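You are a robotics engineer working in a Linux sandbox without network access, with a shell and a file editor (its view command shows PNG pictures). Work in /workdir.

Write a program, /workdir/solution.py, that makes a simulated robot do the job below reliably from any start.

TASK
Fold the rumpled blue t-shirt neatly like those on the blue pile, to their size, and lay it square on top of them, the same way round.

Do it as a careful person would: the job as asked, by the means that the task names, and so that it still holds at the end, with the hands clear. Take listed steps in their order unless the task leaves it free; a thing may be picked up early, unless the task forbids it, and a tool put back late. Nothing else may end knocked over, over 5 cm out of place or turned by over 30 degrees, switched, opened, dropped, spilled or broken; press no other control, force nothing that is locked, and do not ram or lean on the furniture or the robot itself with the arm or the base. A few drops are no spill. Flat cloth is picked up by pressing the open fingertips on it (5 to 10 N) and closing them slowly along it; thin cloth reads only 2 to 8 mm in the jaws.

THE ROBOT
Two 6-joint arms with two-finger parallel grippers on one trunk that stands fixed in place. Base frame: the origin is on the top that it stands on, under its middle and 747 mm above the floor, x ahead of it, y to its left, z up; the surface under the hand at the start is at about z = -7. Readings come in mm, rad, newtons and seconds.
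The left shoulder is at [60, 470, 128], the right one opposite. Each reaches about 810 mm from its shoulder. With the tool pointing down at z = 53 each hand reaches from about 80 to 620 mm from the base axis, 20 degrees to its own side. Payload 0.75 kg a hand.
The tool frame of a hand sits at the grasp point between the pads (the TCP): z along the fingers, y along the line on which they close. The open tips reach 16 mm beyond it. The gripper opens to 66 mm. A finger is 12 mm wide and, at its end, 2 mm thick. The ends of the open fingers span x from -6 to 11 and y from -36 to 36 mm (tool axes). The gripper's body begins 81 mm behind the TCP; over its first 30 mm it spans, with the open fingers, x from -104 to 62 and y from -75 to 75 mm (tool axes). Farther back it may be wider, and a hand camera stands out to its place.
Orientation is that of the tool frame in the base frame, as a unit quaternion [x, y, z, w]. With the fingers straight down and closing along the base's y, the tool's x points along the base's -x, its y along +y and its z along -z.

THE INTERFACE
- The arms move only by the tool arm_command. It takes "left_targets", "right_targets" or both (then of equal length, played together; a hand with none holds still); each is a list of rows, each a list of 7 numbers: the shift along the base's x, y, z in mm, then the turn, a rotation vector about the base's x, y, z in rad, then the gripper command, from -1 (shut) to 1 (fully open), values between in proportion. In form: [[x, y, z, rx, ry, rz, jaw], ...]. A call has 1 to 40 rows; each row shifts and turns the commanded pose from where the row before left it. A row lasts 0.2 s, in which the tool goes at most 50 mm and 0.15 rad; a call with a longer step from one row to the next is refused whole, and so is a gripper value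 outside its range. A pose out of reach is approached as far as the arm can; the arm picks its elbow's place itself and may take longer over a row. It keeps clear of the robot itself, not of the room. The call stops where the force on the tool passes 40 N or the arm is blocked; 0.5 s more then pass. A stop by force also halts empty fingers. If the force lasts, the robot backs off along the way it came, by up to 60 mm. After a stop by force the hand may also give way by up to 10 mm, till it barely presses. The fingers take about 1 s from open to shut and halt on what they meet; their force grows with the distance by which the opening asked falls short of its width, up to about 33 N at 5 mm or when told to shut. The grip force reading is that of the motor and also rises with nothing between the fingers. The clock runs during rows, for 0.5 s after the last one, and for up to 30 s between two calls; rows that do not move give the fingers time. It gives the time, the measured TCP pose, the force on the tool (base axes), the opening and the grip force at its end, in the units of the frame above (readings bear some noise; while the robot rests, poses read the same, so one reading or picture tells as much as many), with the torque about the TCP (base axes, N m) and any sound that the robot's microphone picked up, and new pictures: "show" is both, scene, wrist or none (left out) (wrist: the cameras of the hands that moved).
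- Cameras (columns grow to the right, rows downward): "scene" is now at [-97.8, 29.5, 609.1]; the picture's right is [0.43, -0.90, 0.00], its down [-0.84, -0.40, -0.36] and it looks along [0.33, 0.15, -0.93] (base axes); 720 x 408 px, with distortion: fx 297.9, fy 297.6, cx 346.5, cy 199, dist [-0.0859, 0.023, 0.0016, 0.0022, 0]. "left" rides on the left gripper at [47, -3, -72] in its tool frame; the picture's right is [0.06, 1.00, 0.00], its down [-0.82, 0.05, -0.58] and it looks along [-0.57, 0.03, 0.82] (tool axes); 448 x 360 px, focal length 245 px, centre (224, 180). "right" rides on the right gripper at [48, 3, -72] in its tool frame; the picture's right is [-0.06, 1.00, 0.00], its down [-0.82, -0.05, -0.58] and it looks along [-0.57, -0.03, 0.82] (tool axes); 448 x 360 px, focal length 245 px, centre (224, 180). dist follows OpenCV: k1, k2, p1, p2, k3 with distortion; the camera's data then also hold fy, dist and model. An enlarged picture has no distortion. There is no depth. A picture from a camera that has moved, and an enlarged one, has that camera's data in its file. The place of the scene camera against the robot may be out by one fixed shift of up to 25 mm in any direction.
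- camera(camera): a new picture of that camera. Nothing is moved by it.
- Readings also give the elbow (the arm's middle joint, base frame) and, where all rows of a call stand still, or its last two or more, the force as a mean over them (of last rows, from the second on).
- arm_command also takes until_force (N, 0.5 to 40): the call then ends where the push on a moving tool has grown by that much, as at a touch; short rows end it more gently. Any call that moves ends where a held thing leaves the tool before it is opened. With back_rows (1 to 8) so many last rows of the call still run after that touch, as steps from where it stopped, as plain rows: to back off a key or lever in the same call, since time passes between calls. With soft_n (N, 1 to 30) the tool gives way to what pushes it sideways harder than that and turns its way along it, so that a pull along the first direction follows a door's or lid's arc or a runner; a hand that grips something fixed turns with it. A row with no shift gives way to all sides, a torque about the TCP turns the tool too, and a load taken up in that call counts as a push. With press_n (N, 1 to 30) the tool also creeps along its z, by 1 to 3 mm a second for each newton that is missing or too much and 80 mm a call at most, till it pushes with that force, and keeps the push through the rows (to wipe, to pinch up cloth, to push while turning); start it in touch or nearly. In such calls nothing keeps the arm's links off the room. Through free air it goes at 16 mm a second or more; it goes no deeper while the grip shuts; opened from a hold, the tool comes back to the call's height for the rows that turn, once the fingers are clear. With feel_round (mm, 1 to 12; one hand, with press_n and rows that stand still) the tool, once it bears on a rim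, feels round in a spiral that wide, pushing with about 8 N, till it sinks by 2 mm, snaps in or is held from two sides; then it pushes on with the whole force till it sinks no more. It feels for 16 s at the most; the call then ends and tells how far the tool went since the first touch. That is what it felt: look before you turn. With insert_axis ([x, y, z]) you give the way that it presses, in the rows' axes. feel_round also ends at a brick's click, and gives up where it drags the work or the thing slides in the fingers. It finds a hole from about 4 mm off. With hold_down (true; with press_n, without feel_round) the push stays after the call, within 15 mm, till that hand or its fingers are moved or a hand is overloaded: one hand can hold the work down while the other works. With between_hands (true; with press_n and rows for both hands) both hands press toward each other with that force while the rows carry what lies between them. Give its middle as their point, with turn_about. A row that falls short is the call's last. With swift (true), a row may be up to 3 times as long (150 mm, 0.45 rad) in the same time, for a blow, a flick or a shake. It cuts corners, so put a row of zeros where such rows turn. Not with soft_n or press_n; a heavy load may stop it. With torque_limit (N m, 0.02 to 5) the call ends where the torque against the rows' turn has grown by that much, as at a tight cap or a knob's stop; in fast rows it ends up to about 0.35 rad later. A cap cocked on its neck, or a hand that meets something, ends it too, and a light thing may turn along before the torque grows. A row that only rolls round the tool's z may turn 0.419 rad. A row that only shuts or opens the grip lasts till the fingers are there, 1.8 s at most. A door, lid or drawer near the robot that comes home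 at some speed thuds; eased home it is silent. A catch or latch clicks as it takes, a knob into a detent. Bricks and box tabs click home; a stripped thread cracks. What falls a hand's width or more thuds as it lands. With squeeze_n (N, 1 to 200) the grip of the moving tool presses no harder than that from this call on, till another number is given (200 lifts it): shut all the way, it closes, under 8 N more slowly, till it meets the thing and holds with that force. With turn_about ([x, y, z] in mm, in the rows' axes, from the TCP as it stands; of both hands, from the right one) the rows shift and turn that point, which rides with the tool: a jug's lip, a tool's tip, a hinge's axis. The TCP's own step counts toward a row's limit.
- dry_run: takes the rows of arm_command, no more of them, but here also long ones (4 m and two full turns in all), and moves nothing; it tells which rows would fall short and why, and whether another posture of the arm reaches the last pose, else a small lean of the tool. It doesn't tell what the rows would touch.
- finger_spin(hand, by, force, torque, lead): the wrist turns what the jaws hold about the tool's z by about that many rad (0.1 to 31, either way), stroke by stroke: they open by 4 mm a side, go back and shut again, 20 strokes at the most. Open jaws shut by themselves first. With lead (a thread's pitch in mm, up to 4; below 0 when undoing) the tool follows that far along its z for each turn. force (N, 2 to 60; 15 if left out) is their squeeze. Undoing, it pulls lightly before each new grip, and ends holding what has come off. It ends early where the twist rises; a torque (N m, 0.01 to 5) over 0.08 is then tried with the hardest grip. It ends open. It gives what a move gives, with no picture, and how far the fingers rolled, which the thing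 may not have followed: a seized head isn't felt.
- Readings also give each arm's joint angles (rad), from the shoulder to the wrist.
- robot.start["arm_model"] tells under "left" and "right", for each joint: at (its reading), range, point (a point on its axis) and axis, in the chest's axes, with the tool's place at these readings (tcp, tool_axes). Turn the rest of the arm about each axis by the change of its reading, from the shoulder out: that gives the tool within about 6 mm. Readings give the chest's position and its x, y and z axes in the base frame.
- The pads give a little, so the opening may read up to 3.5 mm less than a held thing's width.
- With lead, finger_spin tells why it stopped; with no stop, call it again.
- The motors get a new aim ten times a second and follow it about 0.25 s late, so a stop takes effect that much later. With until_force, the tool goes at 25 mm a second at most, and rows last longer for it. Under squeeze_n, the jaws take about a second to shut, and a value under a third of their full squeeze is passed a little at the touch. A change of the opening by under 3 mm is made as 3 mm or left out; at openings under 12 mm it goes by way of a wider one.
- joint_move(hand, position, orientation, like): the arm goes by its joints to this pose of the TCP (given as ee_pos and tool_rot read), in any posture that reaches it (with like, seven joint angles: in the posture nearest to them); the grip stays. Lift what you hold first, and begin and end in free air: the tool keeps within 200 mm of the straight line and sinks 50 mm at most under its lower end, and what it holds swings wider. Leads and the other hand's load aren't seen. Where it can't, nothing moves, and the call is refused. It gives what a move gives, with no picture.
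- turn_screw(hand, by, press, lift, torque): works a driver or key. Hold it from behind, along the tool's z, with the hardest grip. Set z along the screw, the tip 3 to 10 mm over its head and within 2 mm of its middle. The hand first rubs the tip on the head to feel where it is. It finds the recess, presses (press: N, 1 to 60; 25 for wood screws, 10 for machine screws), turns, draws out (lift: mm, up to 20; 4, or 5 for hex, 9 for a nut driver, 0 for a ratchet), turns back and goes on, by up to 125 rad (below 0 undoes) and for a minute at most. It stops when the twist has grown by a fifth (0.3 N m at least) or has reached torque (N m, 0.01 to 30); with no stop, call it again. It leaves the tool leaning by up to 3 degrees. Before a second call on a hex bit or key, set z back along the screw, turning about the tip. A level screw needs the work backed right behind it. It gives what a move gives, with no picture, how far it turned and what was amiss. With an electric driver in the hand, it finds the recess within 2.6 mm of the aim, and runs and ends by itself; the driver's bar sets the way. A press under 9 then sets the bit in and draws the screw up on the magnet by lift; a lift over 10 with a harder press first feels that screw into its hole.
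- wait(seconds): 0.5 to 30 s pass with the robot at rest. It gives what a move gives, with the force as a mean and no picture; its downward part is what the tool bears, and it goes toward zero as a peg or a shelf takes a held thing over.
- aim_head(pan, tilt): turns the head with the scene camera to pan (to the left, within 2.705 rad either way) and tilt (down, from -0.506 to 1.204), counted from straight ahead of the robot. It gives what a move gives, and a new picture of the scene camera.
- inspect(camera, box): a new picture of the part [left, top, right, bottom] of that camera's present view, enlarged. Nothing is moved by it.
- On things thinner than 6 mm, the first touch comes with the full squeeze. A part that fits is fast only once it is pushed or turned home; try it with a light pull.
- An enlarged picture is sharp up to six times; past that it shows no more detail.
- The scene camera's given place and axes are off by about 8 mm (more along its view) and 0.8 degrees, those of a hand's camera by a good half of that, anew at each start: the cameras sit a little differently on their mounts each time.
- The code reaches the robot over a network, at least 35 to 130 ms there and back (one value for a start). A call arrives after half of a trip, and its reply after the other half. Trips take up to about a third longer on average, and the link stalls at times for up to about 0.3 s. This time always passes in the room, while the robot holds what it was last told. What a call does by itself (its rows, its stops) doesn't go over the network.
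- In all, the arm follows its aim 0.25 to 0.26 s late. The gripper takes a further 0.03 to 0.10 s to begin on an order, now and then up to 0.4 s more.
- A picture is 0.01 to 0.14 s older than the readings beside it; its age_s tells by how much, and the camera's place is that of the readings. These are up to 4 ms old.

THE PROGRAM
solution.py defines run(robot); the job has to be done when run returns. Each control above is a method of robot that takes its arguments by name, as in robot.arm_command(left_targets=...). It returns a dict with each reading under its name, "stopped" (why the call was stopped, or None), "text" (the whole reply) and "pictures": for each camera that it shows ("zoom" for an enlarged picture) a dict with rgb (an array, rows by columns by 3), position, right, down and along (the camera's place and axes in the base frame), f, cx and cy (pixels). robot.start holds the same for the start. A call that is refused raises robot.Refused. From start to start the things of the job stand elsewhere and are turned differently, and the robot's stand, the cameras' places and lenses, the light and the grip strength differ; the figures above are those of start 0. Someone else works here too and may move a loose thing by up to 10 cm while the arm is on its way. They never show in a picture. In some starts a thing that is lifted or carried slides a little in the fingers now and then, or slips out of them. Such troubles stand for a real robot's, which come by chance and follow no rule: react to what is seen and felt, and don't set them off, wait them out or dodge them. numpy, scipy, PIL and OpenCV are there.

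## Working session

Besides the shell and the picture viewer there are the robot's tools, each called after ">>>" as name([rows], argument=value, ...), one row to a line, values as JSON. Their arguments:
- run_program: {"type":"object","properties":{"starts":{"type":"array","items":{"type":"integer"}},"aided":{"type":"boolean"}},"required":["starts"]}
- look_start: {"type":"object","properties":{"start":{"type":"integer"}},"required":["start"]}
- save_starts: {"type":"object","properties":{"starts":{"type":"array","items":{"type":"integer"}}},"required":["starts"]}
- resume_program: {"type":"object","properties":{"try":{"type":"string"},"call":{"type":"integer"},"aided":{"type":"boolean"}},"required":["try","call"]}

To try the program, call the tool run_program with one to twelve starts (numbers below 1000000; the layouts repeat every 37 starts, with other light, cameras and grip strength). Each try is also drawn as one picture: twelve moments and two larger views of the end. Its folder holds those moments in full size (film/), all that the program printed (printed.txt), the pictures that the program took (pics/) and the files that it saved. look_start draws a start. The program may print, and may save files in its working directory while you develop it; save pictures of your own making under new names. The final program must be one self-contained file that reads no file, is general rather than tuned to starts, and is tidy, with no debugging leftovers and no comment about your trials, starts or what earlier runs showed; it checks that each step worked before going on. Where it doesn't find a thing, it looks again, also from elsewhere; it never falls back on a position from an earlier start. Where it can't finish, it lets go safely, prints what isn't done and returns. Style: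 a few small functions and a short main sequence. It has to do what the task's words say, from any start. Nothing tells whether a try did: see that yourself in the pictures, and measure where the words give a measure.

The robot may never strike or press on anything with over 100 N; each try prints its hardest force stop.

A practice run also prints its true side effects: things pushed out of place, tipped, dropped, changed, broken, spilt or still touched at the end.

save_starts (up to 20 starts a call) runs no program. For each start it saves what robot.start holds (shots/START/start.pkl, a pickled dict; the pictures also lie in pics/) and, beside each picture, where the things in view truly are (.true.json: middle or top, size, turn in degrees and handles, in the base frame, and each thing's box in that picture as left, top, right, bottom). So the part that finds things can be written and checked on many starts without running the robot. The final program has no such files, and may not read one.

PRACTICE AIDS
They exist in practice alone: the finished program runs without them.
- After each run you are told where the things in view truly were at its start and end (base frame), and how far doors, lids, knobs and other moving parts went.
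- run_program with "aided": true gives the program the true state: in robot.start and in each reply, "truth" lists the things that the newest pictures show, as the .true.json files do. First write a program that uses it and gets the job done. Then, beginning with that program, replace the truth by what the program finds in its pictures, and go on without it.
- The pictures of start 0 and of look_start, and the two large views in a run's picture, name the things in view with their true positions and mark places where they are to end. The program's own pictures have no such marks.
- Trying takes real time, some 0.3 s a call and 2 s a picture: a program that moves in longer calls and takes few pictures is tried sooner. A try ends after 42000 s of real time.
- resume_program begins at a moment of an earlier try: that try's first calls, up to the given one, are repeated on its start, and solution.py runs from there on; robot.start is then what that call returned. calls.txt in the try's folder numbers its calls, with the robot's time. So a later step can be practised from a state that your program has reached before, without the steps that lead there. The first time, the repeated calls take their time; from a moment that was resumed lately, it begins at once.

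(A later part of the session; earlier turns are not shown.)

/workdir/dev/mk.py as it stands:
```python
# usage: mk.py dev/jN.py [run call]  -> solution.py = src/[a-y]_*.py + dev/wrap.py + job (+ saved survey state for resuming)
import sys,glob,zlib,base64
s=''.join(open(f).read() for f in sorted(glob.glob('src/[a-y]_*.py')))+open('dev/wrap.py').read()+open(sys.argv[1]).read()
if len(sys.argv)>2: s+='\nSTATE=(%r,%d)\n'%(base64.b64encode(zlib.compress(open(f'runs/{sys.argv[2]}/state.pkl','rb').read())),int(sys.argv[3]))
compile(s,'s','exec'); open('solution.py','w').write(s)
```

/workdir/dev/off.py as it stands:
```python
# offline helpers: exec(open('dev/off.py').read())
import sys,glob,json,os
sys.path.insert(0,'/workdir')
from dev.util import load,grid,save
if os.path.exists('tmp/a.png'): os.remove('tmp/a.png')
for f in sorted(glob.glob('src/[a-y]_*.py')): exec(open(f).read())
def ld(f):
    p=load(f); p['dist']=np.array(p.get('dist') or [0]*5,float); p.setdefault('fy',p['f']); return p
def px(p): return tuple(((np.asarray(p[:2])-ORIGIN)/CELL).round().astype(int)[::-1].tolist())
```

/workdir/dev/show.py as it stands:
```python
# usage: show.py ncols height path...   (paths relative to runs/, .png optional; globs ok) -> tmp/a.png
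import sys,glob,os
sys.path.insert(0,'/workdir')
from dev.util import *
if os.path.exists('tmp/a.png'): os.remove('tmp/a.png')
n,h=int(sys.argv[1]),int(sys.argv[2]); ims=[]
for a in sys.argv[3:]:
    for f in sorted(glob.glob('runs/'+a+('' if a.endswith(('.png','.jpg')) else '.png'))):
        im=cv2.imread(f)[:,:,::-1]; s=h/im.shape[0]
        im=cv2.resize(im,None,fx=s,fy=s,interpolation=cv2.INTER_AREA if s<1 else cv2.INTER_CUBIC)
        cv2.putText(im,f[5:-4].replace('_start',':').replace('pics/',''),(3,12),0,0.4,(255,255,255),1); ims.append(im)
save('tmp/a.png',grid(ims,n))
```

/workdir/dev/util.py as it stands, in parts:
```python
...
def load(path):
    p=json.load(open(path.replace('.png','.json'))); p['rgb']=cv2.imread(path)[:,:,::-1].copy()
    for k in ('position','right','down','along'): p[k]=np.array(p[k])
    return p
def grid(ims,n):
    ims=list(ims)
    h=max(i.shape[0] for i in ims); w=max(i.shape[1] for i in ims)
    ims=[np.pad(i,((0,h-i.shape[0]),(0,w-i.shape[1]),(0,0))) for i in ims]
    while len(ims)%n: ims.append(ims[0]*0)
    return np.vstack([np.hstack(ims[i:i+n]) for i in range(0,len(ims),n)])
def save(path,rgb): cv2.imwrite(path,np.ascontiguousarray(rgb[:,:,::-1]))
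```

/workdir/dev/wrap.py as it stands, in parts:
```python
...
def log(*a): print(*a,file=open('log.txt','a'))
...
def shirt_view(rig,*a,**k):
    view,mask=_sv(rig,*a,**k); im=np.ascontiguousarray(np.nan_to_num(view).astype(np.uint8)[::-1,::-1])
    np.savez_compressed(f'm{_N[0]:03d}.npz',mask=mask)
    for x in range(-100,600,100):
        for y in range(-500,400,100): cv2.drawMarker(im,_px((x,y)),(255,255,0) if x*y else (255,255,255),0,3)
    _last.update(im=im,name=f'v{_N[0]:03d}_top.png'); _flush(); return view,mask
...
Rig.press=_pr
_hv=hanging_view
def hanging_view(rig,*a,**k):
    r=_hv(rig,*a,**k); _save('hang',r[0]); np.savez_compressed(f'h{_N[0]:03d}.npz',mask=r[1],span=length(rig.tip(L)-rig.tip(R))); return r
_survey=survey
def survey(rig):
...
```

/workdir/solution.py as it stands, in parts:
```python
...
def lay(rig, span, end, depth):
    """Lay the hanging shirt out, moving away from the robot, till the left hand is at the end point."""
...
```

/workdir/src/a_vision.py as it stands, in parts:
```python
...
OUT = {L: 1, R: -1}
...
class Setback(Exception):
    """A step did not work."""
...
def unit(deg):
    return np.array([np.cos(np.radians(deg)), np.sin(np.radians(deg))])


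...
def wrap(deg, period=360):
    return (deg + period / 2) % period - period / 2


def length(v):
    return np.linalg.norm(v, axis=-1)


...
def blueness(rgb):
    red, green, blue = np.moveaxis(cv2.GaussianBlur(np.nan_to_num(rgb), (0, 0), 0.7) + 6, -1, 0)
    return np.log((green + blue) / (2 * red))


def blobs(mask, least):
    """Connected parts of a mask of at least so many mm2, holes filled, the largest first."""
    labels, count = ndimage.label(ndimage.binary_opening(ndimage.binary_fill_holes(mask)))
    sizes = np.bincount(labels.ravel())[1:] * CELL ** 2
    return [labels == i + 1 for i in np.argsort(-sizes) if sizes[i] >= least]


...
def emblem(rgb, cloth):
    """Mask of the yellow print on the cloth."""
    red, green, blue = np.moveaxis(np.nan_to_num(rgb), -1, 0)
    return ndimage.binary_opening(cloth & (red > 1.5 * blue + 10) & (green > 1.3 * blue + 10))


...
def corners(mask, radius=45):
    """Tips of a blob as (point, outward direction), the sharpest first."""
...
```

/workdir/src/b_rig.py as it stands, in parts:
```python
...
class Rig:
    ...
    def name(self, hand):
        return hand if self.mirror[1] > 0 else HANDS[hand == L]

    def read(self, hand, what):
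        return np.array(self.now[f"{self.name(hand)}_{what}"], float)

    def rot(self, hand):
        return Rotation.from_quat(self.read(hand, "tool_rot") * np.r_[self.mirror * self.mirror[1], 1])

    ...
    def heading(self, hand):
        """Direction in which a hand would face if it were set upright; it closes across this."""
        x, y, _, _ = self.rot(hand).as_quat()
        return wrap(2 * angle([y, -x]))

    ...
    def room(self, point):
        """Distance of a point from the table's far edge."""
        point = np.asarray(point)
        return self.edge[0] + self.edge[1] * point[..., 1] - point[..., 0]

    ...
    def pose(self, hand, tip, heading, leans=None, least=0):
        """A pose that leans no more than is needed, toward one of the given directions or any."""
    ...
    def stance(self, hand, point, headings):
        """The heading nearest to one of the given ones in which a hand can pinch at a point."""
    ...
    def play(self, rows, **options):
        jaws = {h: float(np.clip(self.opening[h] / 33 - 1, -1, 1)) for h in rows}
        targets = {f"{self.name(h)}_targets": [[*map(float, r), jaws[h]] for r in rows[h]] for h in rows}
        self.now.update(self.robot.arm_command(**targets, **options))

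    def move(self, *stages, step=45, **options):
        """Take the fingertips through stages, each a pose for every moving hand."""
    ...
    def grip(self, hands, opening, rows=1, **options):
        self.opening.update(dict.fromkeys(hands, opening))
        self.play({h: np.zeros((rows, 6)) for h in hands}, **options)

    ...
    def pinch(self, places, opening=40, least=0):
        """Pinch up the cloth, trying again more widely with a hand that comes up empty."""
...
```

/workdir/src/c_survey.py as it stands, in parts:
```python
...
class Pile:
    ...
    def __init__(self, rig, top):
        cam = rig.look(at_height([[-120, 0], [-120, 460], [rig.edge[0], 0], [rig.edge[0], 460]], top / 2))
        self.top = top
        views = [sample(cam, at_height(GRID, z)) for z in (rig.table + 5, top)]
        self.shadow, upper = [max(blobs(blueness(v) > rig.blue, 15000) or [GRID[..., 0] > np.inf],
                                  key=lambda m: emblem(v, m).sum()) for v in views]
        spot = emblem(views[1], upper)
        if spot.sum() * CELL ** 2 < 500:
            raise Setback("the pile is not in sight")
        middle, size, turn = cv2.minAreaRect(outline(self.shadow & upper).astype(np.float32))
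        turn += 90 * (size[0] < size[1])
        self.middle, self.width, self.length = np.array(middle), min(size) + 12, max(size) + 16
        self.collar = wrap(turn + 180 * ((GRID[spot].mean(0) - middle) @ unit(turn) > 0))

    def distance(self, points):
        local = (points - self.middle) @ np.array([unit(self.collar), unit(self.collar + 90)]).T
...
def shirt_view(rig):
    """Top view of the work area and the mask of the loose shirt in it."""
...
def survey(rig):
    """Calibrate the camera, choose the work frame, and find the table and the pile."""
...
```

>>> run_program(starts=[40,39,43,41,38,45,37,58], aided=true)

```text
start 40: the program ran to its end; ended at 61 s after 34 calls; force stops 0; side effects: shop shirt is still touched; picture: runs/023_start40/film.png
truly, at the start (base frame, mm): rumpled blue t-shirt middle [228.0, -202.0, 24.0], its own corners (two of the hem, then the upper outer ends) [[209.0, -200.0, 0.0], [257.0, -247.0, 0.0], [288.0, -276.0, 4.0], [145.0, -148.0, 0.0]], the middle of its top edge [259.0, -313.0, 0.0], 24% lying open; folded blue t-shirt middle [240.0, 218.0, 51.0], turned 91.0 degrees; folded blue t-shirt middle [227.0, 218.0, 29.0], turned 92.0 degrees; folded blue t-shirt middle [235.0, 215.0, 9.0], turned 89.0 degrees
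truly, at the end (base frame, mm): rumpled blue t-shirt middle [340.0, -75.0, 8.0], its own corners (two of the hem, then the upper outer ends) [[260.0, -275.0, 1.0], [342.0, -13.0, 0.0], [382.0, 130.0, 10.0], [420.0, -239.0, 0.0]], the middle of its top edge [373.0, -6.0, 0.0], 48% lying open; folded blue t-shirt middle [235.0, 215.0, 9.0], turned 89.0 degrees; folded blue t-shirt middle [239.0, 218.0, 51.0], turned 91.0 degrees; folded blue t-shirt middle [226.0, 219.0, 29.0], turned 92.0 degrees

start 39: the program ran to its end; ended at 65 s after 34 calls; force stops 0; side effects: shop shirt is still touched; picture: runs/023_start39/film.png
truly, at the start (base frame, mm): rumpled blue t-shirt middle [201.0, -207.0, 19.0], its own corners (two of the hem, then the upper outer ends) [[182.0, -202.0, -6.0], [222.0, -256.0, -6.0], [247.0, -289.0, -2.0], [128.0, -140.0, -6.0]], the middle of its top edge [212.0, -321.0, -6.0], 24% lying open; folded blue t-shirt middle [184.0, 232.0, 45.0], turned 87.0 degrees; folded blue t-shirt middle [171.0, 233.0, 24.0], turned 89.0 degrees; folded blue t-shirt middle [180.0, 230.0, 3.0], turned 86.0 degrees
truly, at the end (base frame, mm): rumpled blue t-shirt middle [317.0, -9.0, 1.0], its own corners (two of the hem, then the upper outer ends) [[164.0, -199.0, -5.0], [113.0, 94.0, -5.0], [390.0, 218.0, 19.0], [383.0, -187.0, 2.0]], the middle of its top edge [325.0, 25.0, -5.0], 66% lying open; folded blue t-shirt middle [184.0, 232.0, 45.0], turned 87.0 degrees; folded blue t-shirt middle [180.0, 230.0, 3.0], turned 86.0 degrees; folded blue t-shirt middle [171.0, 233.0, 24.0], turned 89.0 degrees

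start 43: the program ran to its end; ended at 62 s after 34 calls; force stops 0; side effects: shop shirt is still touched; picture: runs/023_start43/film.png
truly, at the start (base frame, mm): rumpled blue t-shirt middle [147.0, -170.0, 20.0], its own corners (two of the hem, then the upper outer ends) [[128.0, -168.0, -4.0], [176.0, -215.0, -4.0], [206.0, -244.0, 0.0], [64.0, -116.0, -4.0]], the middle of its top edge [177.0, -281.0, -4.0], 24% lying open; folded blue t-shirt middle [137.0, 192.0, 47.0], turned 92.0 degrees; folded blue t-shirt middle [124.0, 193.0, 26.0], turned 93.0 degrees; folded blue t-shirt middle [133.0, 190.0, 5.0], turned 91.0 degrees
truly, at the end (base frame, mm): rumpled blue t-shirt middle [406.0, 35.0, -145.0], its own corners (two of the hem, then the upper outer ends) [[352.0, 12.0, -259.0], [354.0, 61.0, 14.0], [414.0, -10.0, -123.0], [432.0, -23.0, -366.0]], the middle of its top edge [390.0, 28.0, -249.0], 10% lying open; folded blue t-shirt middle [133.0, 190.0, 5.0], turned 91.0 degrees; folded blue t-shirt middle [137.0, 192.0, 47.0], turned 92.0 degrees; folded blue t-shirt middle [124.0, 193.0, 26.0], turned 93.0 degrees

start 41: the program ran to its end; ended at 7 s after 4 calls; force stops 0; side effects: none; picture: runs/023_start41/film.png
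truly, at the start (base frame, mm): rumpled blue t-shirt middle [126.0, 146.0, 23.0], its own corners (two of the hem, then the upper outer ends) [[143.0, 139.0, -2.0], [111.0, 197.0, -2.0], [91.0, 234.0, 2.0], [189.0, 70.0, -2.0]], the middle of its top edge [130.0, 261.0, -2.0], 24% lying open; folded blue t-shirt middle [84.0, -241.0, 49.0], turned -94.0 degrees; folded blue t-shirt middle [97.0, -243.0, 28.0], turned -93.0 degrees; folded blue t-shirt middle [89.0, -239.0, 7.0], turned -96.0 degrees
truly, at the end (base frame, mm): rumpled blue t-shirt middle [126.0, 146.0, 23.0], its own corners (two of the hem, then the upper outer ends) [[143.0, 139.0, -2.0], [111.0, 197.0, -2.0], [91.0, 234.0, 2.0], [189.0, 70.0, -2.0]], the middle of its top edge [130.0, 261.0, -2.0], 24% lying open

start 38: the program ran to its end; ended at 50 s after 25 calls; force stops 0; side effects: shop shirt is still touched; picture: runs/023_start38/film.png
truly, at the start (base frame, mm): rumpled blue t-shirt middle [289.0, -128.0, 25.0], its own corners (two of the hem, then the upper outer ends) [[274.0, -117.0, 1.0], [291.0, -182.0, 1.0], [302.0, -222.0, 5.0], [246.0, -39.0, 0.0]], the middle of its top edge [258.0, -239.0, 1.0], 24% lying open; folded blue t-shirt middle [255.0, 279.0, 52.0], turned 90.0 degrees; folded blue t-shirt middle [242.0, 280.0, 30.0], turned 92.0 degrees; folded blue t-shirt middle [251.0, 277.0, 10.0], turned 89.0 degrees
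truly, at the end (base frame, mm): rumpled blue t-shirt middle [349.0, 103.0, 161.0], its own corners (two of the hem, then the upper outer ends) [[366.0, 85.0, 1.0], [427.0, 108.0, 14.0], [364.0, 135.0, 320.0], [369.0, 37.0, 47.0]], the middle of its top edge [367.0, 66.0, 311.0], 11% lying open; folded blue t-shirt middle [254.0, 280.0, 52.0], turned 90.0 degrees; folded blue t-shirt middle [242.0, 281.0, 30.0], turned 92.0 degrees; folded blue t-shirt middle [250.0, 277.0, 10.0], turned 89.0 degrees

start 45: the program ran to its end; ended at 63 s after 34 calls; force stops 0; side effects: shop shirt is still touched; picture: runs/023_start45/film.png
truly, at the start (base frame, mm): rumpled blue t-shirt middle [295.0, -241.0, 19.0], its own corners (two of the hem, then the upper outer ends) [[276.0, -239.0, -5.0], [324.0, -285.0, -5.0], [355.0, -314.0, -1.0], [212.0, -188.0, -6.0]], the middle of its top edge [326.0, -351.0, -5.0], 24% lying open; folded blue t-shirt middle [176.0, 163.0, 45.0], turned 96.0 degrees
truly, at the end (base frame, mm): rumpled blue t-shirt middle [414.0, 224.0, -256.0], its own corners (two of the hem, then the upper outer ends) [[410.0, 130.0, -250.0], [397.0, 236.0, 1.0], [375.0, 272.0, -309.0], [406.0, 173.0, -482.0]], the middle of its top edge [405.0, 308.0, -407.0], 13% lying open; folded blue t-shirt middle [176.0, 163.0, 45.0], turned 96.0 degrees; folded blue t-shirt middle [172.0, 160.0, 3.0], turned 95.0 degrees; folded blue t-shirt middle [163.0, 162.0, 24.0], turned 97.0 degrees

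start 37: the program ran to its end; ended at 7 s after 4 calls; force stops 0; side effects: none; picture: runs/023_start37/film.png
truly, at the start (base frame, mm): rumpled blue t-shirt middle [189.0, 171.0, 16.0], its own corners (two of the hem, then the upper outer ends) [[205.0, 160.0, -9.0], [186.0, 224.0, -8.0], [173.0, 264.0, -4.0], [236.0, 83.0, -9.0]], the middle of its top edge [217.0, 282.0, -8.0], 24% lying open; folded blue t-shirt middle [135.0, -229.0, 42.0], turned -93.0 degrees; folded blue t-shirt middle [148.0, -231.0, 21.0], turned -92.0 degrees; folded blue t-shirt middle [139.0, -227.0, 0.0], turned -94.0 degrees
truly, at the end (base frame, mm): rumpled blue t-shirt middle [189.0, 171.0, 16.0], its own corners (two of the hem, then the upper outer ends) [[205.0, 160.0, -9.0], [186.0, 224.0, -8.0], [173.0, 264.0, -4.0], [236.0, 83.0, -9.0]], the middle of its top edge [217.0, 282.0, -8.0], 24% lying open

start 58: the program ran to its end; ended at 65 s after 34 calls; force stops 0; side effects: shirt pile was pushed out of place; shirt pile was pushed out of place; shirt pile is still touched; shirt pile is still touched; shop shirt is still touched; picture: runs/023_start58/film.png
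truly, at the start (base frame, mm): rumpled blue t-shirt middle [279.0, -72.0, 22.0], its own corners (two of the hem, then the upper outer ends) [[260.0, -68.0, -2.0], [304.0, -118.0, -2.0], [333.0, -150.0, 2.0], [200.0, -12.0, -3.0]], the middle of its top edge [301.0, -184.0, -2.0], 24% lying open; folded blue t-shirt middle [237.0, 298.0, 49.0], turned 93.0 degrees; folded blue t-shirt middle [224.0, 298.0, 27.0], turned 94.0 degrees; folded blue t-shirt middle [233.0, 295.0, 7.0], turned 91.0 degrees
truly, at the end (base frame, mm): rumpled blue t-shirt middle [351.0, 30.0, 9.0], its own corners (two of the hem, then the upper outer ends) [[260.0, 53.0, 18.0], [400.0, 224.0, -2.0], [305.0, 52.0, -2.0], [370.0, -49.0, 15.0]], the middle of its top edge [318.0, -107.0, -2.0], 36% lying open; folded blue t-shirt middle [311.0, 323.0, 64.0], turned 75.0 degrees; folded blue t-shirt middle [237.0, 329.0, 35.0], turned 73.0 degrees; folded blue t-shirt middle [219.0, 303.0, 7.0], turned 90.0 degrees
```

```bash
cd /workdir; for r in runs/023_*; do echo $r; grep -E "^span|FAILED|take_tip.pinch|tighten" $r/log.txt | cut -c1-230 | sed 's/the force on the tool changed by as much as was//' | grep -v "tighten.move #[0-9]* t[0-9.]* r[0-9]*  |"; done; python3 dev/show.py 4 190 '023_*/v*hang'
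```

```text
runs/023_start37
FAILED an arm did not get to its place
runs/023_start38
take_tip.pinch.grip #14 t25.5 r108  |r [245,-24,3] h135 t1 F[-2,-4,12] g7.1  T[[274,-117,1],[291,-182,1],[301,-222,6],[251,-30,2],[252,-228,1]]
take_tip.pinch.grip #22 t43.1 r281  |l [208,-101,8] h-78 t5 F[-1,4,9] g2.7  T[[313,-194,13],[265,-194,1],[205,-85,0],[258,-247,241],[248,-165,38]]
spread.tighten.move #25 t50.0 r355 stopped in row 5 (right hand): the held thing left the tool; the commanded pose  |r [343,-304,404] h90 t12 F[-1,-1,0] g0.0  T[[366,85,1],[424,105,13],[365,135,320],[364,34,46],[366,66,310]]
FAILED the shirt slipped out of the fingers
runs/023_start39
take_tip.pinch.grip #14 t21.1 r53  |r [115,-130,-3] h156 t1 F[1,0,13] g6.4  T[[182,-202,-6],[221,-256,-6],[246,-289,-1],[131,-135,-4],[201,-313,-5]]
take_tip.pinch.grip #22 t43.8 r326  |l [203,-122,-3] h-80 t9 F[0,3,7] g6.3  T[[292,-288,-3],[228,-186,-6],[191,-103,-1],[259,-253,238],[305,-232,36]]
spread.tighten.move #25 t51.3 r411 stopped in row 8 (right hand):  a |r [341,-311,405] h91 t13 F[2,6,2] g5.7  T[[332,-290,142],[330,-7,123],[327,115,388],[344,-326,400],[342,-104,327]
span 400.068167450817 depth 276.0 y 190
runs/023_start40
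take_tip.pinch.grip #14 t22.0 r68  |r [137,-142,1] h164 t1 F[0,1,13] g6.8  T[[209,-200,0],[257,-246,0],[286,-276,5],[146,-143,1],[247,-307,0]]
take_tip.pinch.grip #22 t41.4 r281  |l [223,-113,0] h-126 t10 F[-4,15,7] g5.0  T[[299,-304,0],[220,-199,0],[205,-116,-1],[261,-249,239],[265,-206,38]]
spread.tighten.move #25 t48.3 r360 stopped in row 6 (right hand):  a |r [342,-287,401] h92 t12 F[-1,6,1] g6.5  T[[333,-303,135],[338,-34,86],[333,87,349],[346,-293,398],[339,-60,355]]
span 371.48493537824015 depth 128.0 y 120
runs/023_start41
FAILED an arm did not get to its place
runs/023_start43
take_tip.pinch.grip #14 t22.3 r45  |r [52,-111,-8] h158 t5 F[0,1,10] g2.3  T[[128,-168,-4],[176,-215,-4],[206,-244,0],[62,-113,-4],[177,-281,-4]]
take_tip.pinch.grip #22 t40.9 r198  |l [236,-95,-2] h-113 t5 F[-6,16,5] g7.6  T[[285,-183,-4],[209,-165,-4],[173,-138,-4],[207,-264,234],[168,-218,20]]
spread.tighten.move #25 t49.0 r275 stopped in row 10 (right hand):   |r [342,-326,404] h92 t13 F[1,5,4] g1.8  T[[377,-124,211],[335,60,308],[332,78,207],[336,-318,400],[327,-149,237]]
span 417.2906610745748 depth 200.0 y 80
FAILED the shirt is not in sight
runs/023_start45
take_tip.pinch.grip #14 t20.3 r57  |r [202,-182,-2] h-15 t1 F[0,0,13] g6.8  T[[276,-239,-5],[324,-285,-5],[354,-314,0],[208,-189,-6],[315,-346,-5]]
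take_tip.pinch.grip #22 t39.3 r223  |l [239,-108,-3] h-105 t10 F[-1,2,8] g4.4  T[[262,-280,-1],[245,-95,-6],[310,-119,-6],[265,-305,229],[298,-290,30]]
spread.tighten.move #25 t50.8 r324 stopped in row 17 (right hand):   |r [342,-402,406] h92 t13 F[-1,6,-1] g5.6  T[[333,-156,259],[337,97,369],[362,-82,132],[346,-407,392],[357,-298,22
span 490.02773770735877 depth 20.0 y 220
FAILED the shirt is not in sight
runs/023_start58
take_tip.pinch.grip #14 t20.7 r55  |r [191,-4,-1] h-15 t1 F[0,2,12] g6.8  T[[260,-68,-2],[304,-118,-2],[332,-150,3],[200,-6,0],[292,-179,-2]]
take_tip.pinch.grip #22 t39.3 r246  |l [295,-58,0] h-107 t2 F[-5,7,9] g4.0  T[[278,-231,-2],[298,-56,-3],[320,-108,-2],[263,-236,246],[301,-249,28]]
spread.tighten.move #25 t50.0 r355 stopped in row 16 (right hand):   |r [343,-382,412] h93 t13 F[-2,4,-3] g5.4  T[[330,-129,268],[343,94,364],[364,-64,134],[342,-371,412],[357,-272,22
span 473.98464284690164 depth 120.0 y 220
```

View /workdir/tmp/a.png

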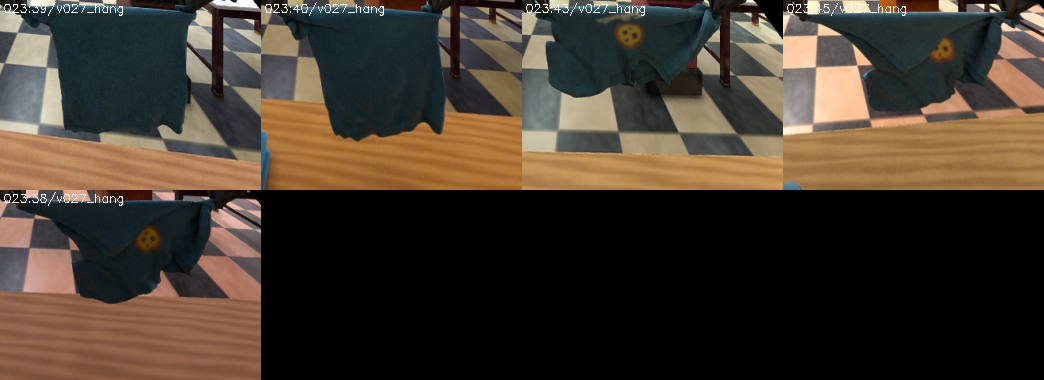

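```bash
cd /workdir && grep -E "lay|park" runs/023_start58/log.txt | tail -5 | cut -c1-250; tail -3 runs/023_start37/log.txt | cut -c1-250;  tail -2 runs/023_start41/log.txt | cut -c1-250; python3 - <<'E'
exec(open('dev/off.py').read())
ims=[]
for n in (38,39,40,43,45,58):
    for f in sorted(glob.glob(f'runs/023_start{n}/v*top.png'))[:2]:
        im=cv2.imread(f)[20:260,150:390,::-1].copy(); cv2.putText(im,str(n),(3,12),0,0.4,(255,255,255),1); ims.append(im)
save('tmp/a.png',grid(ims,4))
E
```

```text
lay.move #28 t54.0 r391  |l [250,220,162] h-90 t0 F[6,-13,3] g3.6 |r [248,-256,164] h89 t1 F[1,5,4] g5.4  T[[238,4,33],[253,224,147],[312,18,-2],[249,-247,163],[305,-151,-1]]
lay.move #29 t54.9 r398  |l [259,221,158] h-90 t2 F[0,-7,3] g3.6 |r [257,-253,149] h90 t0 F[-1,6,3] g5.4  T[[256,9,24],[263,225,143],[312,18,-2],[258,-243,147],[305,-152,0]]
lay.move #30 t58.0 r428  |l [395,220,6] h-90 t1 F[-8,0,1] g3.2 |r [396,-253,8] h90 t0 F[-7,0,2] g5.4  T[[270,2,22],[397,220,-2],[312,18,-2],[395,-242,7],[307,-150,-2]]
park.grip #31 t60.1 r450  |r [394,-249,8] h90 t0 F[1,-1,0] g26.3  T[[260,53,18],[400,224,-2],[305,52,-2],[370,-49,15],[318,-107,-2]]
park.move #32 t62.9 r469  |r [310,-508,234] h30 t2 F[2,0,-6] g26.3  T[[260,53,18],[400,224,-2],[305,52,-2],[370,-49,15],[318,-107,-2]]
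survey.park.move #1 t2.0 r1  |l [297,496,240] h-30 t1 F[-6,-1,-4] g40.0 |r [304,-501,239] h30 t0 F[8,0,4] g40.0  T[[205,160,-9],[186,224,-8],[173,264,-4],[236,83,-9],[217,282,-8]]
survey.press.move #4 t6.6 r5  |l [125,772,107] h14 t1 F[-1,2,5] g20.0  T[[205,-160,-9],[186,-224,-8],[173,-264,-4],[236,-83,-9],[217,-282,-8]]
FAILED an arm did not get to its place
survey.press.move #4 t6.5 r5  |l [74,755,109] h25 t2 F[1,1,4] g20.0  T[[143,-139,-2],[111,-197,-2],[91,-234,2],[189,-70,-2],[130,-261,-2]]
FAILED an arm did not get to its place
```

View /workdir/tmp/a.png

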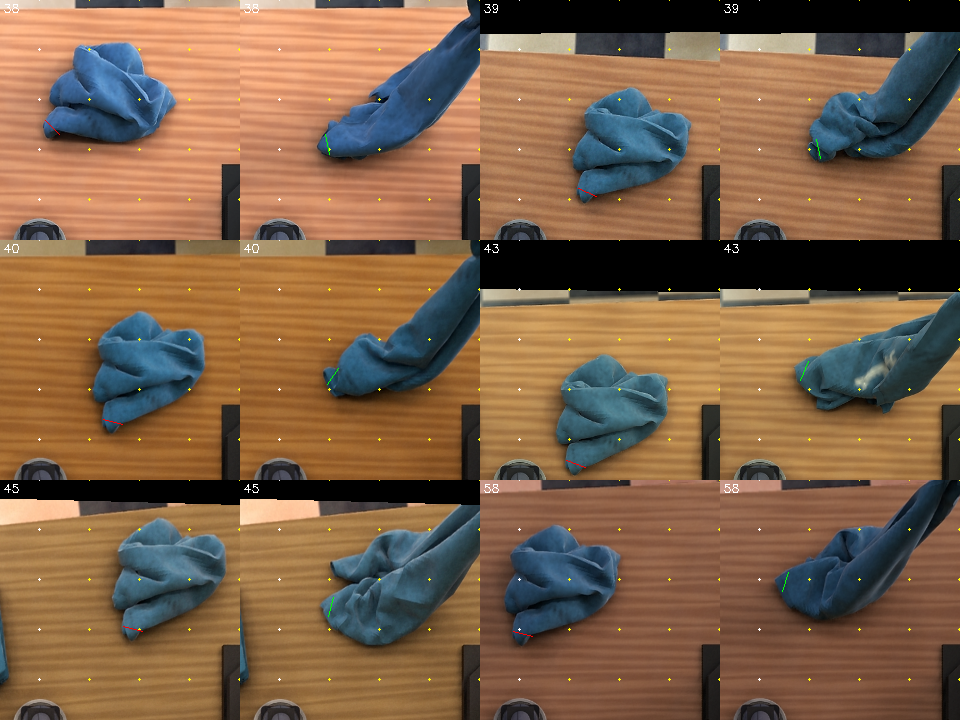

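```bash
cd /workdir && python3 - <<'E'
s=open('src/b_rig.py').read()
s=s.replace("""        targets = {f"{self.name(h)}_targets": [[*map(float, r), jaws[h]] for r in rows[h]] for h in rows}""",
"""        flip = np.r_[self.mirror, self.mirror * self.mirror[1]]
        targets = {f"{self.name(h)}_targets": [[*map(float, flip * r), jaws[h]] for r in rows[h]] for h in rows}""")
open('src/b_rig.py','w').write(s)
E
cat > dev/fit.py <<'E'
HALF=np.array([[158,0],[163,265],[200,242],[258,325],[138,385],[95,420],[57,448],[30,436]],float)
PATTERN=np.r_[HALF,HALF[::-1]*[-1,1]]
PRINT=np.array([0,318.])
def inside(step):
    p=np.mgrid[-260:261:step,0:450:step].reshape(2,-1).T.astype(float)
    d=np.array([cv2.pointPolygonTest(PATTERN.astype(np.float32),tuple(q),True) for q in p]); return p[d>=0],d[d>=0]
def hang(pts,a,b):
    e=(b-a)/length(b-a); q=pts-a
    return np.stack([q@e,np.abs(q@[-e[1],e[0]])],-1)
def fit(mask,span,spot):
    P,_=inside(6.5); C,d=inside(13); C=C[d<55]
    m=cv2.resize(mask.astype(np.float32),None,fx=.2,fy=.2,interpolation=cv2.INTER_AREA)>.5
    res=[]
    for a in C[C[:,0]>0]:
        for b in C[np.abs(length(C-a)-span)<8]:
            q=((hang(P,a,b)+[60,40])/10).astype(int); q[:,0]=np.clip(q[:,0],3,span/10+9).astype(int)
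            im=np.zeros_like(m); im[np.clip(q[:,1],0,m.shape[0]-1),np.clip(q[:,0],0,m.shape[1]-1)]=1
            s=(im&m).sum()/(im|m).sum()
            e=0 if spot is None else length(hang(PRINT,a,b)-spot)
            res.append((s-e/1000,s,e,a,b))
    res.sort(key=lambda r:-r[0]); return res
E
python3 - <<'E'
exec(open('dev/off.py').read()); exec(open('dev/fit.py').read())
import time
ims=[]
for f in sorted(glob.glob('runs/02[03]*/v*hang.png')):
    v=cv2.imread(f)[:,:,::-1].astype(np.float32); span=float(np.load(f.replace('/v0','/h0').replace('_hang.png','.npz'))['span'])-6
    b=blueness(v); med=np.median(b[30:60,100:170]); mask=blobs(b>0.55*med,4000)[0]
    em=emblem(v,mask); spot=(np.argwhere(em).mean(0)[::-1]*2-[60,40]) if em.sum()>50 else None
    t=time.time(); res=fit(mask,span,spot); r=res[0]
    alt=next(x for x in res if length(x[3]-r[3])+length(x[4]-r[4])>200)
    print(f[5:16],round(med,2),round(span),em.sum(),len(res),round(time.time()-t,1),[np.round(x,2).tolist() for x in r],'alt',[np.round(x,2).tolist() for x in alt])
    im=np.clip(v*1.6,0,255).astype(np.uint8).copy()
    cv2.drawContours(im,cv2.findContours(mask.astype(np.uint8),0,1)[0],-1,(0,255,0),1)
    o=np.concatenate([np.linspace(p,q,30) for p,q in zip(PATTERN,np.roll(PATTERN,-1,0))])
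    for q in hang(np.r_[o,[PRINT]],r[3],r[4]): cv2.circle(im,tuple(((q+[60,40])/2).astype(int).tolist()),1,(255,0,255),-1)
    ims.append(im[:210])
save('tmp/a.png',grid(ims,3))
E
```

```text
020_start40 0.6 475 0 379 0.1 [0.77, 0.77, 0, [65.0, 429.0], [-130.0, 0.0]] alt [0.71, 0.71, 0, [91.0, 0.0], [-65.0, 442.0]]
023_start39 0.51 400 0 4565 0.5 [0.81, 0.81, 0, [234.0, 312.0], [-169.0, 273.0]] alt [0.77, 0.77, 0, [156.0, 13.0], [-156.0, 260.0]]
023_start40 0.47 371 0 6332 0.6 [0.83, 0.83, 0, [234.0, 312.0], [-130.0, 260.0]] alt [0.8, 0.8, 0, [156.0, 13.0], [-130.0, 247.0]]
023_start43 0.08 417 806 3307 0.4 [0.62, 0.67, 51.98, [156.0, 156.0], [-234.0, 299.0]] alt [0.56, 0.63, 66.92, [65.0, 52.0], [-65.0, 442.0]]
023_start45 0.24 490 0 108 0.0 [0.49, 0.49, 0, [156.0, 0.0], [-130.0, 390.0]] alt [0.42, 0.42, 0, [65.0, 442.0], [-130.0, 0.0]]
023_start58 0.43 474 737 399 0.1 [0.69, 0.71, 23.07, [156.0, 13.0], [-143.0, 377.0]] alt [0.55, 0.65, 103.09, [247.0, 325.0], [-156.0, 91.0]]
```

View /workdir/tmp/a.png

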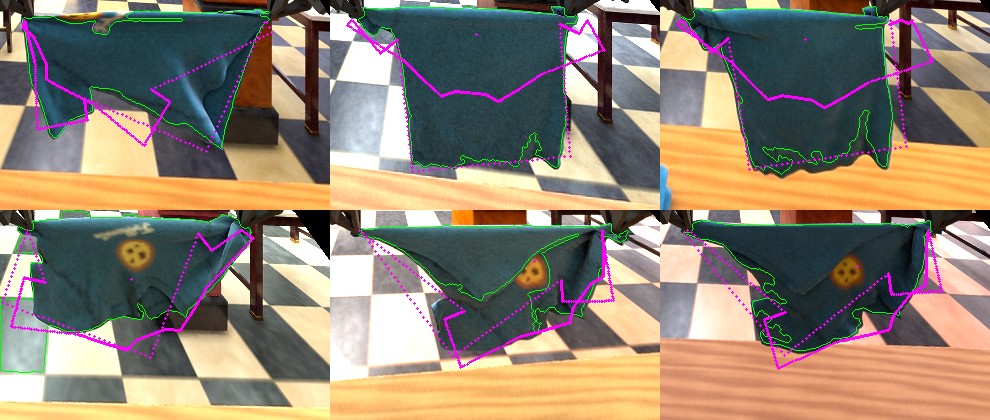

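```bash
cd /workdir
cat > src/d_unfold.py <<'E'


# ---------------------------------------------------------------- opening the shirt out

def nip(rig, hand, tip, outward, bite=24):
    """The place for a pinch that takes so much of an edge or corner, with one finger outside it."""
    point = tip - (bite - 20) * unit(outward)
    return point, rig.stance(hand, point, [outward + 90, outward - 90])


def take_tip(rig, hand, toward=None):
    """Pinch the shirt's sharpest tip, or the one that lies farthest in a direction."""
    _, mask = shirt_view(rig)
    tips = corners(mask, 45 if toward is None else 25)
    if toward is not None:
        tips.sort(key=lambda c: -c[0] @ unit(toward))
    for tip, outward in tips:
        try:
            place = nip(rig, hand, tip, outward)
        except Setback:
            continue
        if rig.room(tip) > 20:
            return rig.pinch({hand: place})
    raise Setback("no tip of the shirt is within reach")


def trail(rig, laid):
    """Let the shirt hang from the right hand and lay so much of it out, lowest point first."""
    x = np.clip(rig.edge[0] - 160, 170, 240)
    y = min(rig.pile.side - 70, 50)

    def at(back, z):
        return {R: rig.pose(R, [x, y - back, z], 70)}
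    here = rig.tip(R)
    rig.move({R: rig.pose(R, [(here[0] + x) / 2, here[1], max(here[2], 250)], rig.heading(R))}, at(80, 450), at(0, 550))
    rig.grip([R], 0, 4)
    rig.move(at(10, 490), at(10 + 0.65 * laid, 490 - 0.5 * laid), at(10 + 1.2 * laid, 490 - laid), step=30)


def tighten(rig):
    """Draw the right hand away from the left until the cloth between them is taut."""
    away = rig.tip(R) - rig.tip(L)
    away /= length(away)
    rig.move({R: (rig.tip(R) + 20 * away, rig.rot(R))})
    rig.move({R: (rig.tip(R) + 190 * away, rig.rot(R))}, step=10, until_force=4)
    return length(rig.tip(R) - rig.tip(L)) - 4


def spread(rig, apart=330):
    """Lift the two held points side by side and draw them apart."""
    rig.move({h: rig.pose(h, np.maximum(rig.tip(h), [150, -600, 170]), -90 * OUT[h]) for h in HANDS},
             {L: rig.pose(L, [240, 130, 380], -90), R: rig.pose(R, [240, 130 - apart, 380], 90)})
    return tighten(rig)


class Sweep:
    """The way of the hands in laying the hanging shirt out, away from the robot."""

    def __init__(self, rig, span, depth, y, margin):
        self.span, self.depth, self.y = span, depth, y
        self.first = np.array([75, 60 + np.sqrt(max(135 ** 2 - max(y - span + 470, 0) ** 2, 15 ** 2))])
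        self.last = np.array([rig.room([0, y]), rig.room([0, y - span])]) - margin

    def place(self, along, depth):
        """Where the cloth lands that hangs so far from the left hand and so deep."""
        left, right = (np.minimum(a + self.depth - depth, b) for a, b in zip(self.first, self.last))
        slant = (right - left) / self.span
        return np.stack([left + along * slant, self.y - along * np.sqrt(1 - slant ** 2)], -1)

    def run(self, rig):
        def at(z, depth):
            return {h: rig.pose(h, [*self.place(a, depth), z], -90 * OUT[h]) for h, a in ((L, 0), (R, self.span))}
        rig.move(at(self.depth + 50, self.depth), step=35)
        rig.move(at(self.depth + 30, self.depth))
        rig.move(*[at(z + 8, z) for z in np.linspace(self.depth, 0, 8)], step=35)
E
python3 - <<'E'
s=open('src/c_survey.py').read()
s=s.replace("""@ unit(turn) > 0))
""","""@ unit(turn) > 0))
        self.side = cv2.boxPoints((middle, (self.length, self.width), turn))[:, 1].min()
""")
open('src/c_survey.py','w').write(s)
s=open('dev/wrap.py').read()
a=s.index('_hv=hanging_view'); b=s.index('_survey=survey')
s=s[:a]+s[b:]
s=s.replace("np.savez_compressed(f'm{_N[0]:03d}.npz',mask=mask)","np.savez_compressed(f'm{_N[0]:03d}.npz',mask=mask,view=np.nan_to_num(view).astype(np.uint8))")
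open('dev/wrap.py','w').write(s)
E
cat > dev/j1.py <<'E'
def job(rig):
    survey(rig)
    take_tip(rig,R)
    trail(rig,270)
    take_tip(rig,L,90)
    span=spread(rig)
    sw=Sweep(rig,span,305,rig.pile.side+20,40); _pk.dump(sw.__dict__,open('sweep.pkl','wb'))
    log('span',sw.__dict__)
    sw.run(rig); shirt_view(rig)
E
python3 dev/mk.py dev/j1.py
```

```text
(no output)
```

>>> run_program(starts=[40,39,43,41,38,45,37,58], aided=true)

```text
start 40: the program ran to its end; ended at 55 s after 25 calls; force stops 0; side effects: shop shirt is still touched; picture: runs/024_start40/film.png
truly, at the start (base frame, mm): rumpled blue t-shirt middle [228.0, -202.0, 24.0], its own corners (two of the hem, then the upper outer ends) [[209.0, -200.0, 0.0], [257.0, -247.0, 0.0], [288.0, -276.0, 4.0], [145.0, -148.0, 0.0]], the middle of its top edge [259.0, -313.0, 0.0], 24% lying open; folded blue t-shirt middle [240.0, 218.0, 51.0], turned 91.0 degrees; folded blue t-shirt middle [227.0, 218.0, 29.0], turned 92.0 degrees; folded blue t-shirt middle [235.0, 215.0, 9.0], turned 89.0 degrees
truly, at the end (base frame, mm): rumpled blue t-shirt middle [240.0, 101.0, 103.0], its own corners (two of the hem, then the upper outer ends) [[238.0, 194.0, 112.0], [243.0, 122.0, 362.0], [249.0, 127.0, 34.0], [247.0, 30.0, 18.0]], the middle of its top edge [256.0, 70.0, 4.0], 12% lying open; folded blue t-shirt middle [239.0, 218.0, 51.0], turned 91.0 degrees; folded blue t-shirt middle [226.0, 219.0, 29.0], turned 92.0 degrees; folded blue t-shirt middle [235.0, 215.0, 9.0], turned 89.0 degrees

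start 39: the program ran to its end; ended at 54 s after 29 calls; force stops 0; side effects: shop shirt is still touched; picture: runs/024_start39/film.png
truly, at the start (base frame, mm): rumpled blue t-shirt middle [201.0, -207.0, 19.0], its own corners (two of the hem, then the upper outer ends) [[182.0, -202.0, -6.0], [222.0, -256.0, -6.0], [247.0, -289.0, -2.0], [128.0, -140.0, -6.0]], the middle of its top edge [212.0, -321.0, -6.0], 24% lying open; folded blue t-shirt middle [184.0, 232.0, 45.0], turned 87.0 degrees; folded blue t-shirt middle [171.0, 233.0, 24.0], turned 89.0 degrees; folded blue t-shirt middle [180.0, 230.0, 3.0], turned 86.0 degrees
truly, at the end (base frame, mm): rumpled blue t-shirt middle [332.0, -41.0, 12.0], its own corners (two of the hem, then the upper outer ends) [[269.0, -51.0, -5.0], [392.0, 130.0, 3.0], [364.0, 145.0, 7.0], [336.0, -287.0, 24.0]], the middle of its top edge [314.0, -76.0, -1.0], 28% lying open; folded blue t-shirt middle [180.0, 230.0, 3.0], turned 86.0 degrees; folded blue t-shirt middle [184.0, 232.0, 45.0], turned 87.0 degrees; folded blue t-shirt middle [171.0, 233.0, 24.0], turned 89.0 degrees

start 43: the program ran to its end; ended at 63 s after 33 calls; force stops 0; side effects: shop shirt is still touched; picture: runs/024_start43/film.png
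truly, at the start (base frame, mm): rumpled blue t-shirt middle [147.0, -170.0, 20.0], its own corners (two of the hem, then the upper outer ends) [[128.0, -168.0, -4.0], [176.0, -215.0, -4.0], [206.0, -244.0, 0.0], [64.0, -116.0, -4.0]], the middle of its top edge [177.0, -281.0, -4.0], 24% lying open; folded blue t-shirt middle [137.0, 192.0, 47.0], turned 92.0 degrees; folded blue t-shirt middle [124.0, 193.0, 26.0], turned 93.0 degrees; folded blue t-shirt middle [133.0, 190.0, 5.0], turned 91.0 degrees
truly, at the end (base frame, mm): rumpled blue t-shirt middle [302.0, -141.0, 6.0], its own corners (two of the hem, then the upper outer ends) [[199.0, -277.0, -3.0], [148.0, -8.0, 7.0], [314.0, 113.0, 19.0], [311.0, -376.0, -4.0]], the middle of its top edge [299.0, -129.0, 1.0], 53% lying open; folded blue t-shirt middle [137.0, 192.0, 47.0], turned 92.0 degrees; folded blue t-shirt middle [133.0, 190.0, 5.0], turned 91.0 degrees; folded blue t-shirt middle [124.0, 193.0, 26.0], turned 93.0 degrees

start 41: the program ran to its end; ended at 63 s after 33 calls; force stops 0; side effects: shop shirt is still touched; picture: runs/024_start41/film.png
truly, at the start (base frame, mm): rumpled blue t-shirt middle [126.0, 146.0, 23.0], its own corners (two of the hem, then the upper outer ends) [[143.0, 139.0, -2.0], [111.0, 197.0, -2.0], [91.0, 234.0, 2.0], [189.0, 70.0, -2.0]], the middle of its top edge [130.0, 261.0, -2.0], 24% lying open; folded blue t-shirt middle [84.0, -241.0, 49.0], turned -94.0 degrees; folded blue t-shirt middle [97.0, -243.0, 28.0], turned -93.0 degrees; folded blue t-shirt middle [89.0, -239.0, 7.0], turned -96.0 degrees
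truly, at the end (base frame, mm): rumpled blue t-shirt middle [304.0, 51.0, 7.0], its own corners (two of the hem, then the upper outer ends) [[271.0, -157.0, -1.0], [293.0, -167.0, 21.0], [208.0, 149.0, 20.0], [163.0, 123.0, -2.0]], the middle of its top edge [357.0, 276.0, 6.0], 49% lying open; folded blue t-shirt middle [97.0, -243.0, 28.0], turned -93.0 degrees; folded blue t-shirt middle [89.0, -239.0, 7.0], turned -96.0 degrees; folded blue t-shirt middle [84.0, -241.0, 49.0], turned -94.0 degrees

start 38: the program ran to its end; ended at 61 s after 32 calls; force stops 1, the hardest at 46 N; side effects: shop shirt is still touched; picture: runs/024_start38/film.png
truly, at the start (base frame, mm): rumpled blue t-shirt middle [289.0, -128.0, 25.0], its own corners (two of the hem, then the upper outer ends) [[274.0, -117.0, 1.0], [291.0, -182.0, 1.0], [302.0, -222.0, 5.0], [246.0, -39.0, 0.0]], the middle of its top edge [258.0, -239.0, 1.0], 24% lying open; folded blue t-shirt middle [255.0, 279.0, 52.0], turned 90.0 degrees; folded blue t-shirt middle [242.0, 280.0, 30.0], turned 92.0 degrees; folded blue t-shirt middle [251.0, 277.0, 10.0], turned 89.0 degrees
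truly, at the end (base frame, mm): rumpled blue t-shirt middle [296.0, -56.0, 16.0], its own corners (two of the hem, then the upper outer ends) [[286.0, -5.0, 1.0], [360.0, 204.0, 70.0], [114.0, 73.0, 1.0], [331.0, -289.0, 31.0]], the middle of its top edge [182.0, -163.0, 13.0], 58% lying open; folded blue t-shirt middle [267.0, 271.0, 52.0], turned 99.0 degrees; folded blue t-shirt middle [253.0, 267.0, 30.0], turned 100.0 degrees; folded blue t-shirt middle [260.0, 263.0, 10.0], turned 97.0 degrees

start 45: the program ran to its end; ended at 60 s after 29 calls; force stops 0; side effects: shop shirt is still touched; picture: runs/024_start45/film.png
truly, at the start (base frame, mm): rumpled blue t-shirt middle [295.0, -241.0, 19.0], its own corners (two of the hem, then the upper outer ends) [[276.0, -239.0, -5.0], [324.0, -285.0, -5.0], [355.0, -314.0, -1.0], [212.0, -188.0, -6.0]], the middle of its top edge [326.0, -351.0, -5.0], 24% lying open; folded blue t-shirt middle [176.0, 163.0, 45.0], turned 96.0 degrees
truly, at the end (base frame, mm): rumpled blue t-shirt middle [350.0, -195.0, 3.0], its own corners (two of the hem, then the upper outer ends) [[332.0, -144.0, -5.0], [360.0, 75.0, 9.0], [158.0, -98.0, -1.0], [415.0, -391.0, 9.0]], the middle of its top edge [286.0, -320.0, -5.0], 53% lying open; folded blue t-shirt middle [172.0, 160.0, 3.0], turned 95.0 degrees; folded blue t-shirt middle [176.0, 163.0, 45.0], turned 96.0 degrees; folded blue t-shirt middle [163.0, 162.0, 24.0], turned 97.0 degrees

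start 37: the program ran to its end; ended at 32 s after 22 calls; force stops 0; side effects: shop shirt is still touched; picture: runs/024_start37/film.png
truly, at the start (base frame, mm): rumpled blue t-shirt middle [189.0, 171.0, 16.0], its own corners (two of the hem, then the upper outer ends) [[205.0, 160.0, -9.0], [186.0, 224.0, -8.0], [173.0, 264.0, -4.0], [236.0, 83.0, -9.0]], the middle of its top edge [217.0, 282.0, -8.0], 24% lying open; folded blue t-shirt middle [135.0, -229.0, 42.0], turned -93.0 degrees; folded blue t-shirt middle [148.0, -231.0, 21.0], turned -92.0 degrees; folded blue t-shirt middle [139.0, -227.0, 0.0], turned -94.0 degrees
truly, at the end (base frame, mm): rumpled blue t-shirt middle [189.0, 171.0, 15.0], its own corners (two of the hem, then the upper outer ends) [[205.0, 160.0, -9.0], [186.0, 224.0, -8.0], [173.0, 264.0, -5.0], [236.0, 84.0, -9.0]], the middle of its top edge [219.0, 294.0, -8.0], 24% lying open; folded blue t-shirt middle [135.0, -229.0, 42.0], turned -93.0 degrees; folded blue t-shirt middle [148.0, -231.0, 21.0], turned -92.0 degrees; folded blue t-shirt middle [139.0, -227.0, 0.0], turned -94.0 degrees

start 58: the program ran to its end; ended at 55 s after 29 calls; force stops 0; side effects: shop shirt is still touched; picture: runs/024_start58/film.png
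truly, at the start (base frame, mm): rumpled blue t-shirt middle [279.0, -72.0, 22.0], its own corners (two of the hem, then the upper outer ends) [[260.0, -68.0, -2.0], [304.0, -118.0, -2.0], [333.0, -150.0, 2.0], [200.0, -12.0, -3.0]], the middle of its top edge [301.0, -184.0, -2.0], 24% lying open; folded blue t-shirt middle [237.0, 298.0, 49.0], turned 93.0 degrees; folded blue t-shirt middle [224.0, 298.0, 27.0], turned 94.0 degrees; folded blue t-shirt middle [233.0, 295.0, 7.0], turned 91.0 degrees
truly, at the end (base frame, mm): rumpled blue t-shirt middle [356.0, -4.0, 8.0], its own corners (two of the hem, then the upper outer ends) [[296.0, 12.0, -2.0], [372.0, 221.0, 20.0], [379.0, 217.0, 7.0], [362.0, -244.0, 18.0]], the middle of its top edge [309.0, -32.0, 10.0], 34% lying open; folded blue t-shirt middle [233.0, 291.0, 7.0], turned 98.0 degrees; folded blue t-shirt middle [239.0, 300.0, 49.0], turned 104.0 degrees; folded blue t-shirt middle [227.0, 294.0, 27.0], turned 101.0 degrees
```

```bash
cd /workdir; for r in runs/024_*; do echo $r; grep -E "^span|FAILED" $r/log.txt | cut -c1-130; grep tighten $r/log.txt | tail -1 | sed 's/.*stopped in row[^|]*//'; done; python3 dev/show.py 3 250 '024_*/v03*top'
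```

```text
runs/024_start37
FAILED the fingers did not catch the cloth
runs/024_start38
span {'span': np.float64(492.4483593122414), 'depth': 305, 'y': np.float32(206.0), 'first': array([75., 75.]), 'last': array([441.
FAILED an arm did not get to its place
|r [240,-375,393] h91 t7 F[-2,3,-4] g3.1  T[[285,-119,234],[246,129,363],[233,-39,106],[219,-381,391],[251,-271,187]]
runs/024_start39
span {'span': np.float64(444.68799315062586), 'depth': 305, 'y': np.float32(155.62569), 'first': array([75., 75.]), 'last': array(
|r [238,-326,392] h91 t7 F[-4,1,-10] g2.4  T[[279,-105,209],[272,81,350],[250,105,359],[221,-323,393],[259,-123,279]]
runs/024_start40
FAILED the shirt slipped out of the fingers
|r [243,-402,396] h90 t7 F[1,0,3] g0.0  T[[246,199,113],[243,122,362],[249,127,34],[247,30,18],[256,70,4]]
runs/024_start41
span {'span': np.float64(443.6849469474908), 'depth': 305, 'y': np.float32(163.63109), 'first': array([75., 75.]), 'last': array([
|r [239,-324,391] h91 t7 F[-2,1,-3] g2.4  T[[275,98,211],[230,119,276],[182,-201,225],[242,-189,136],[239,-320,364]]
runs/024_start43
span {'span': np.float64(495.58210166016636), 'depth': 305, 'y': np.float32(111.904396), 'first': array([ 75.        , 163.7952864
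|r [242,-377,391] h92 t7 F[0,4,0] g2.1  T[[256,-299,130],[244,-20,104],[235,120,357],[208,-372,361],[243,-130,287]]
runs/024_start45
span {'span': np.float64(481.0336658984929), 'depth': 305, 'y': np.float32(72.68482), 'first': array([ 75.        , 180.10052015])
|r [237,-363,386] h92 t7 F[-1,3,-2] g4.8  T[[279,-125,226],[244,120,364],[238,-48,110],[236,-355,383],[253,-279,189]]
runs/024_start58
span {'span': np.float64(461.12168724537975), 'depth': 305, 'y': np.float32(218.37871), 'first': array([75., 75.]), 'last': array(
|r [242,-338,390] h91 t7 F[-2,3,-4] g2.9  T[[288,-106,222],[242,126,369],[250,121,353],[223,-340,383],[261,-136,282]]
```

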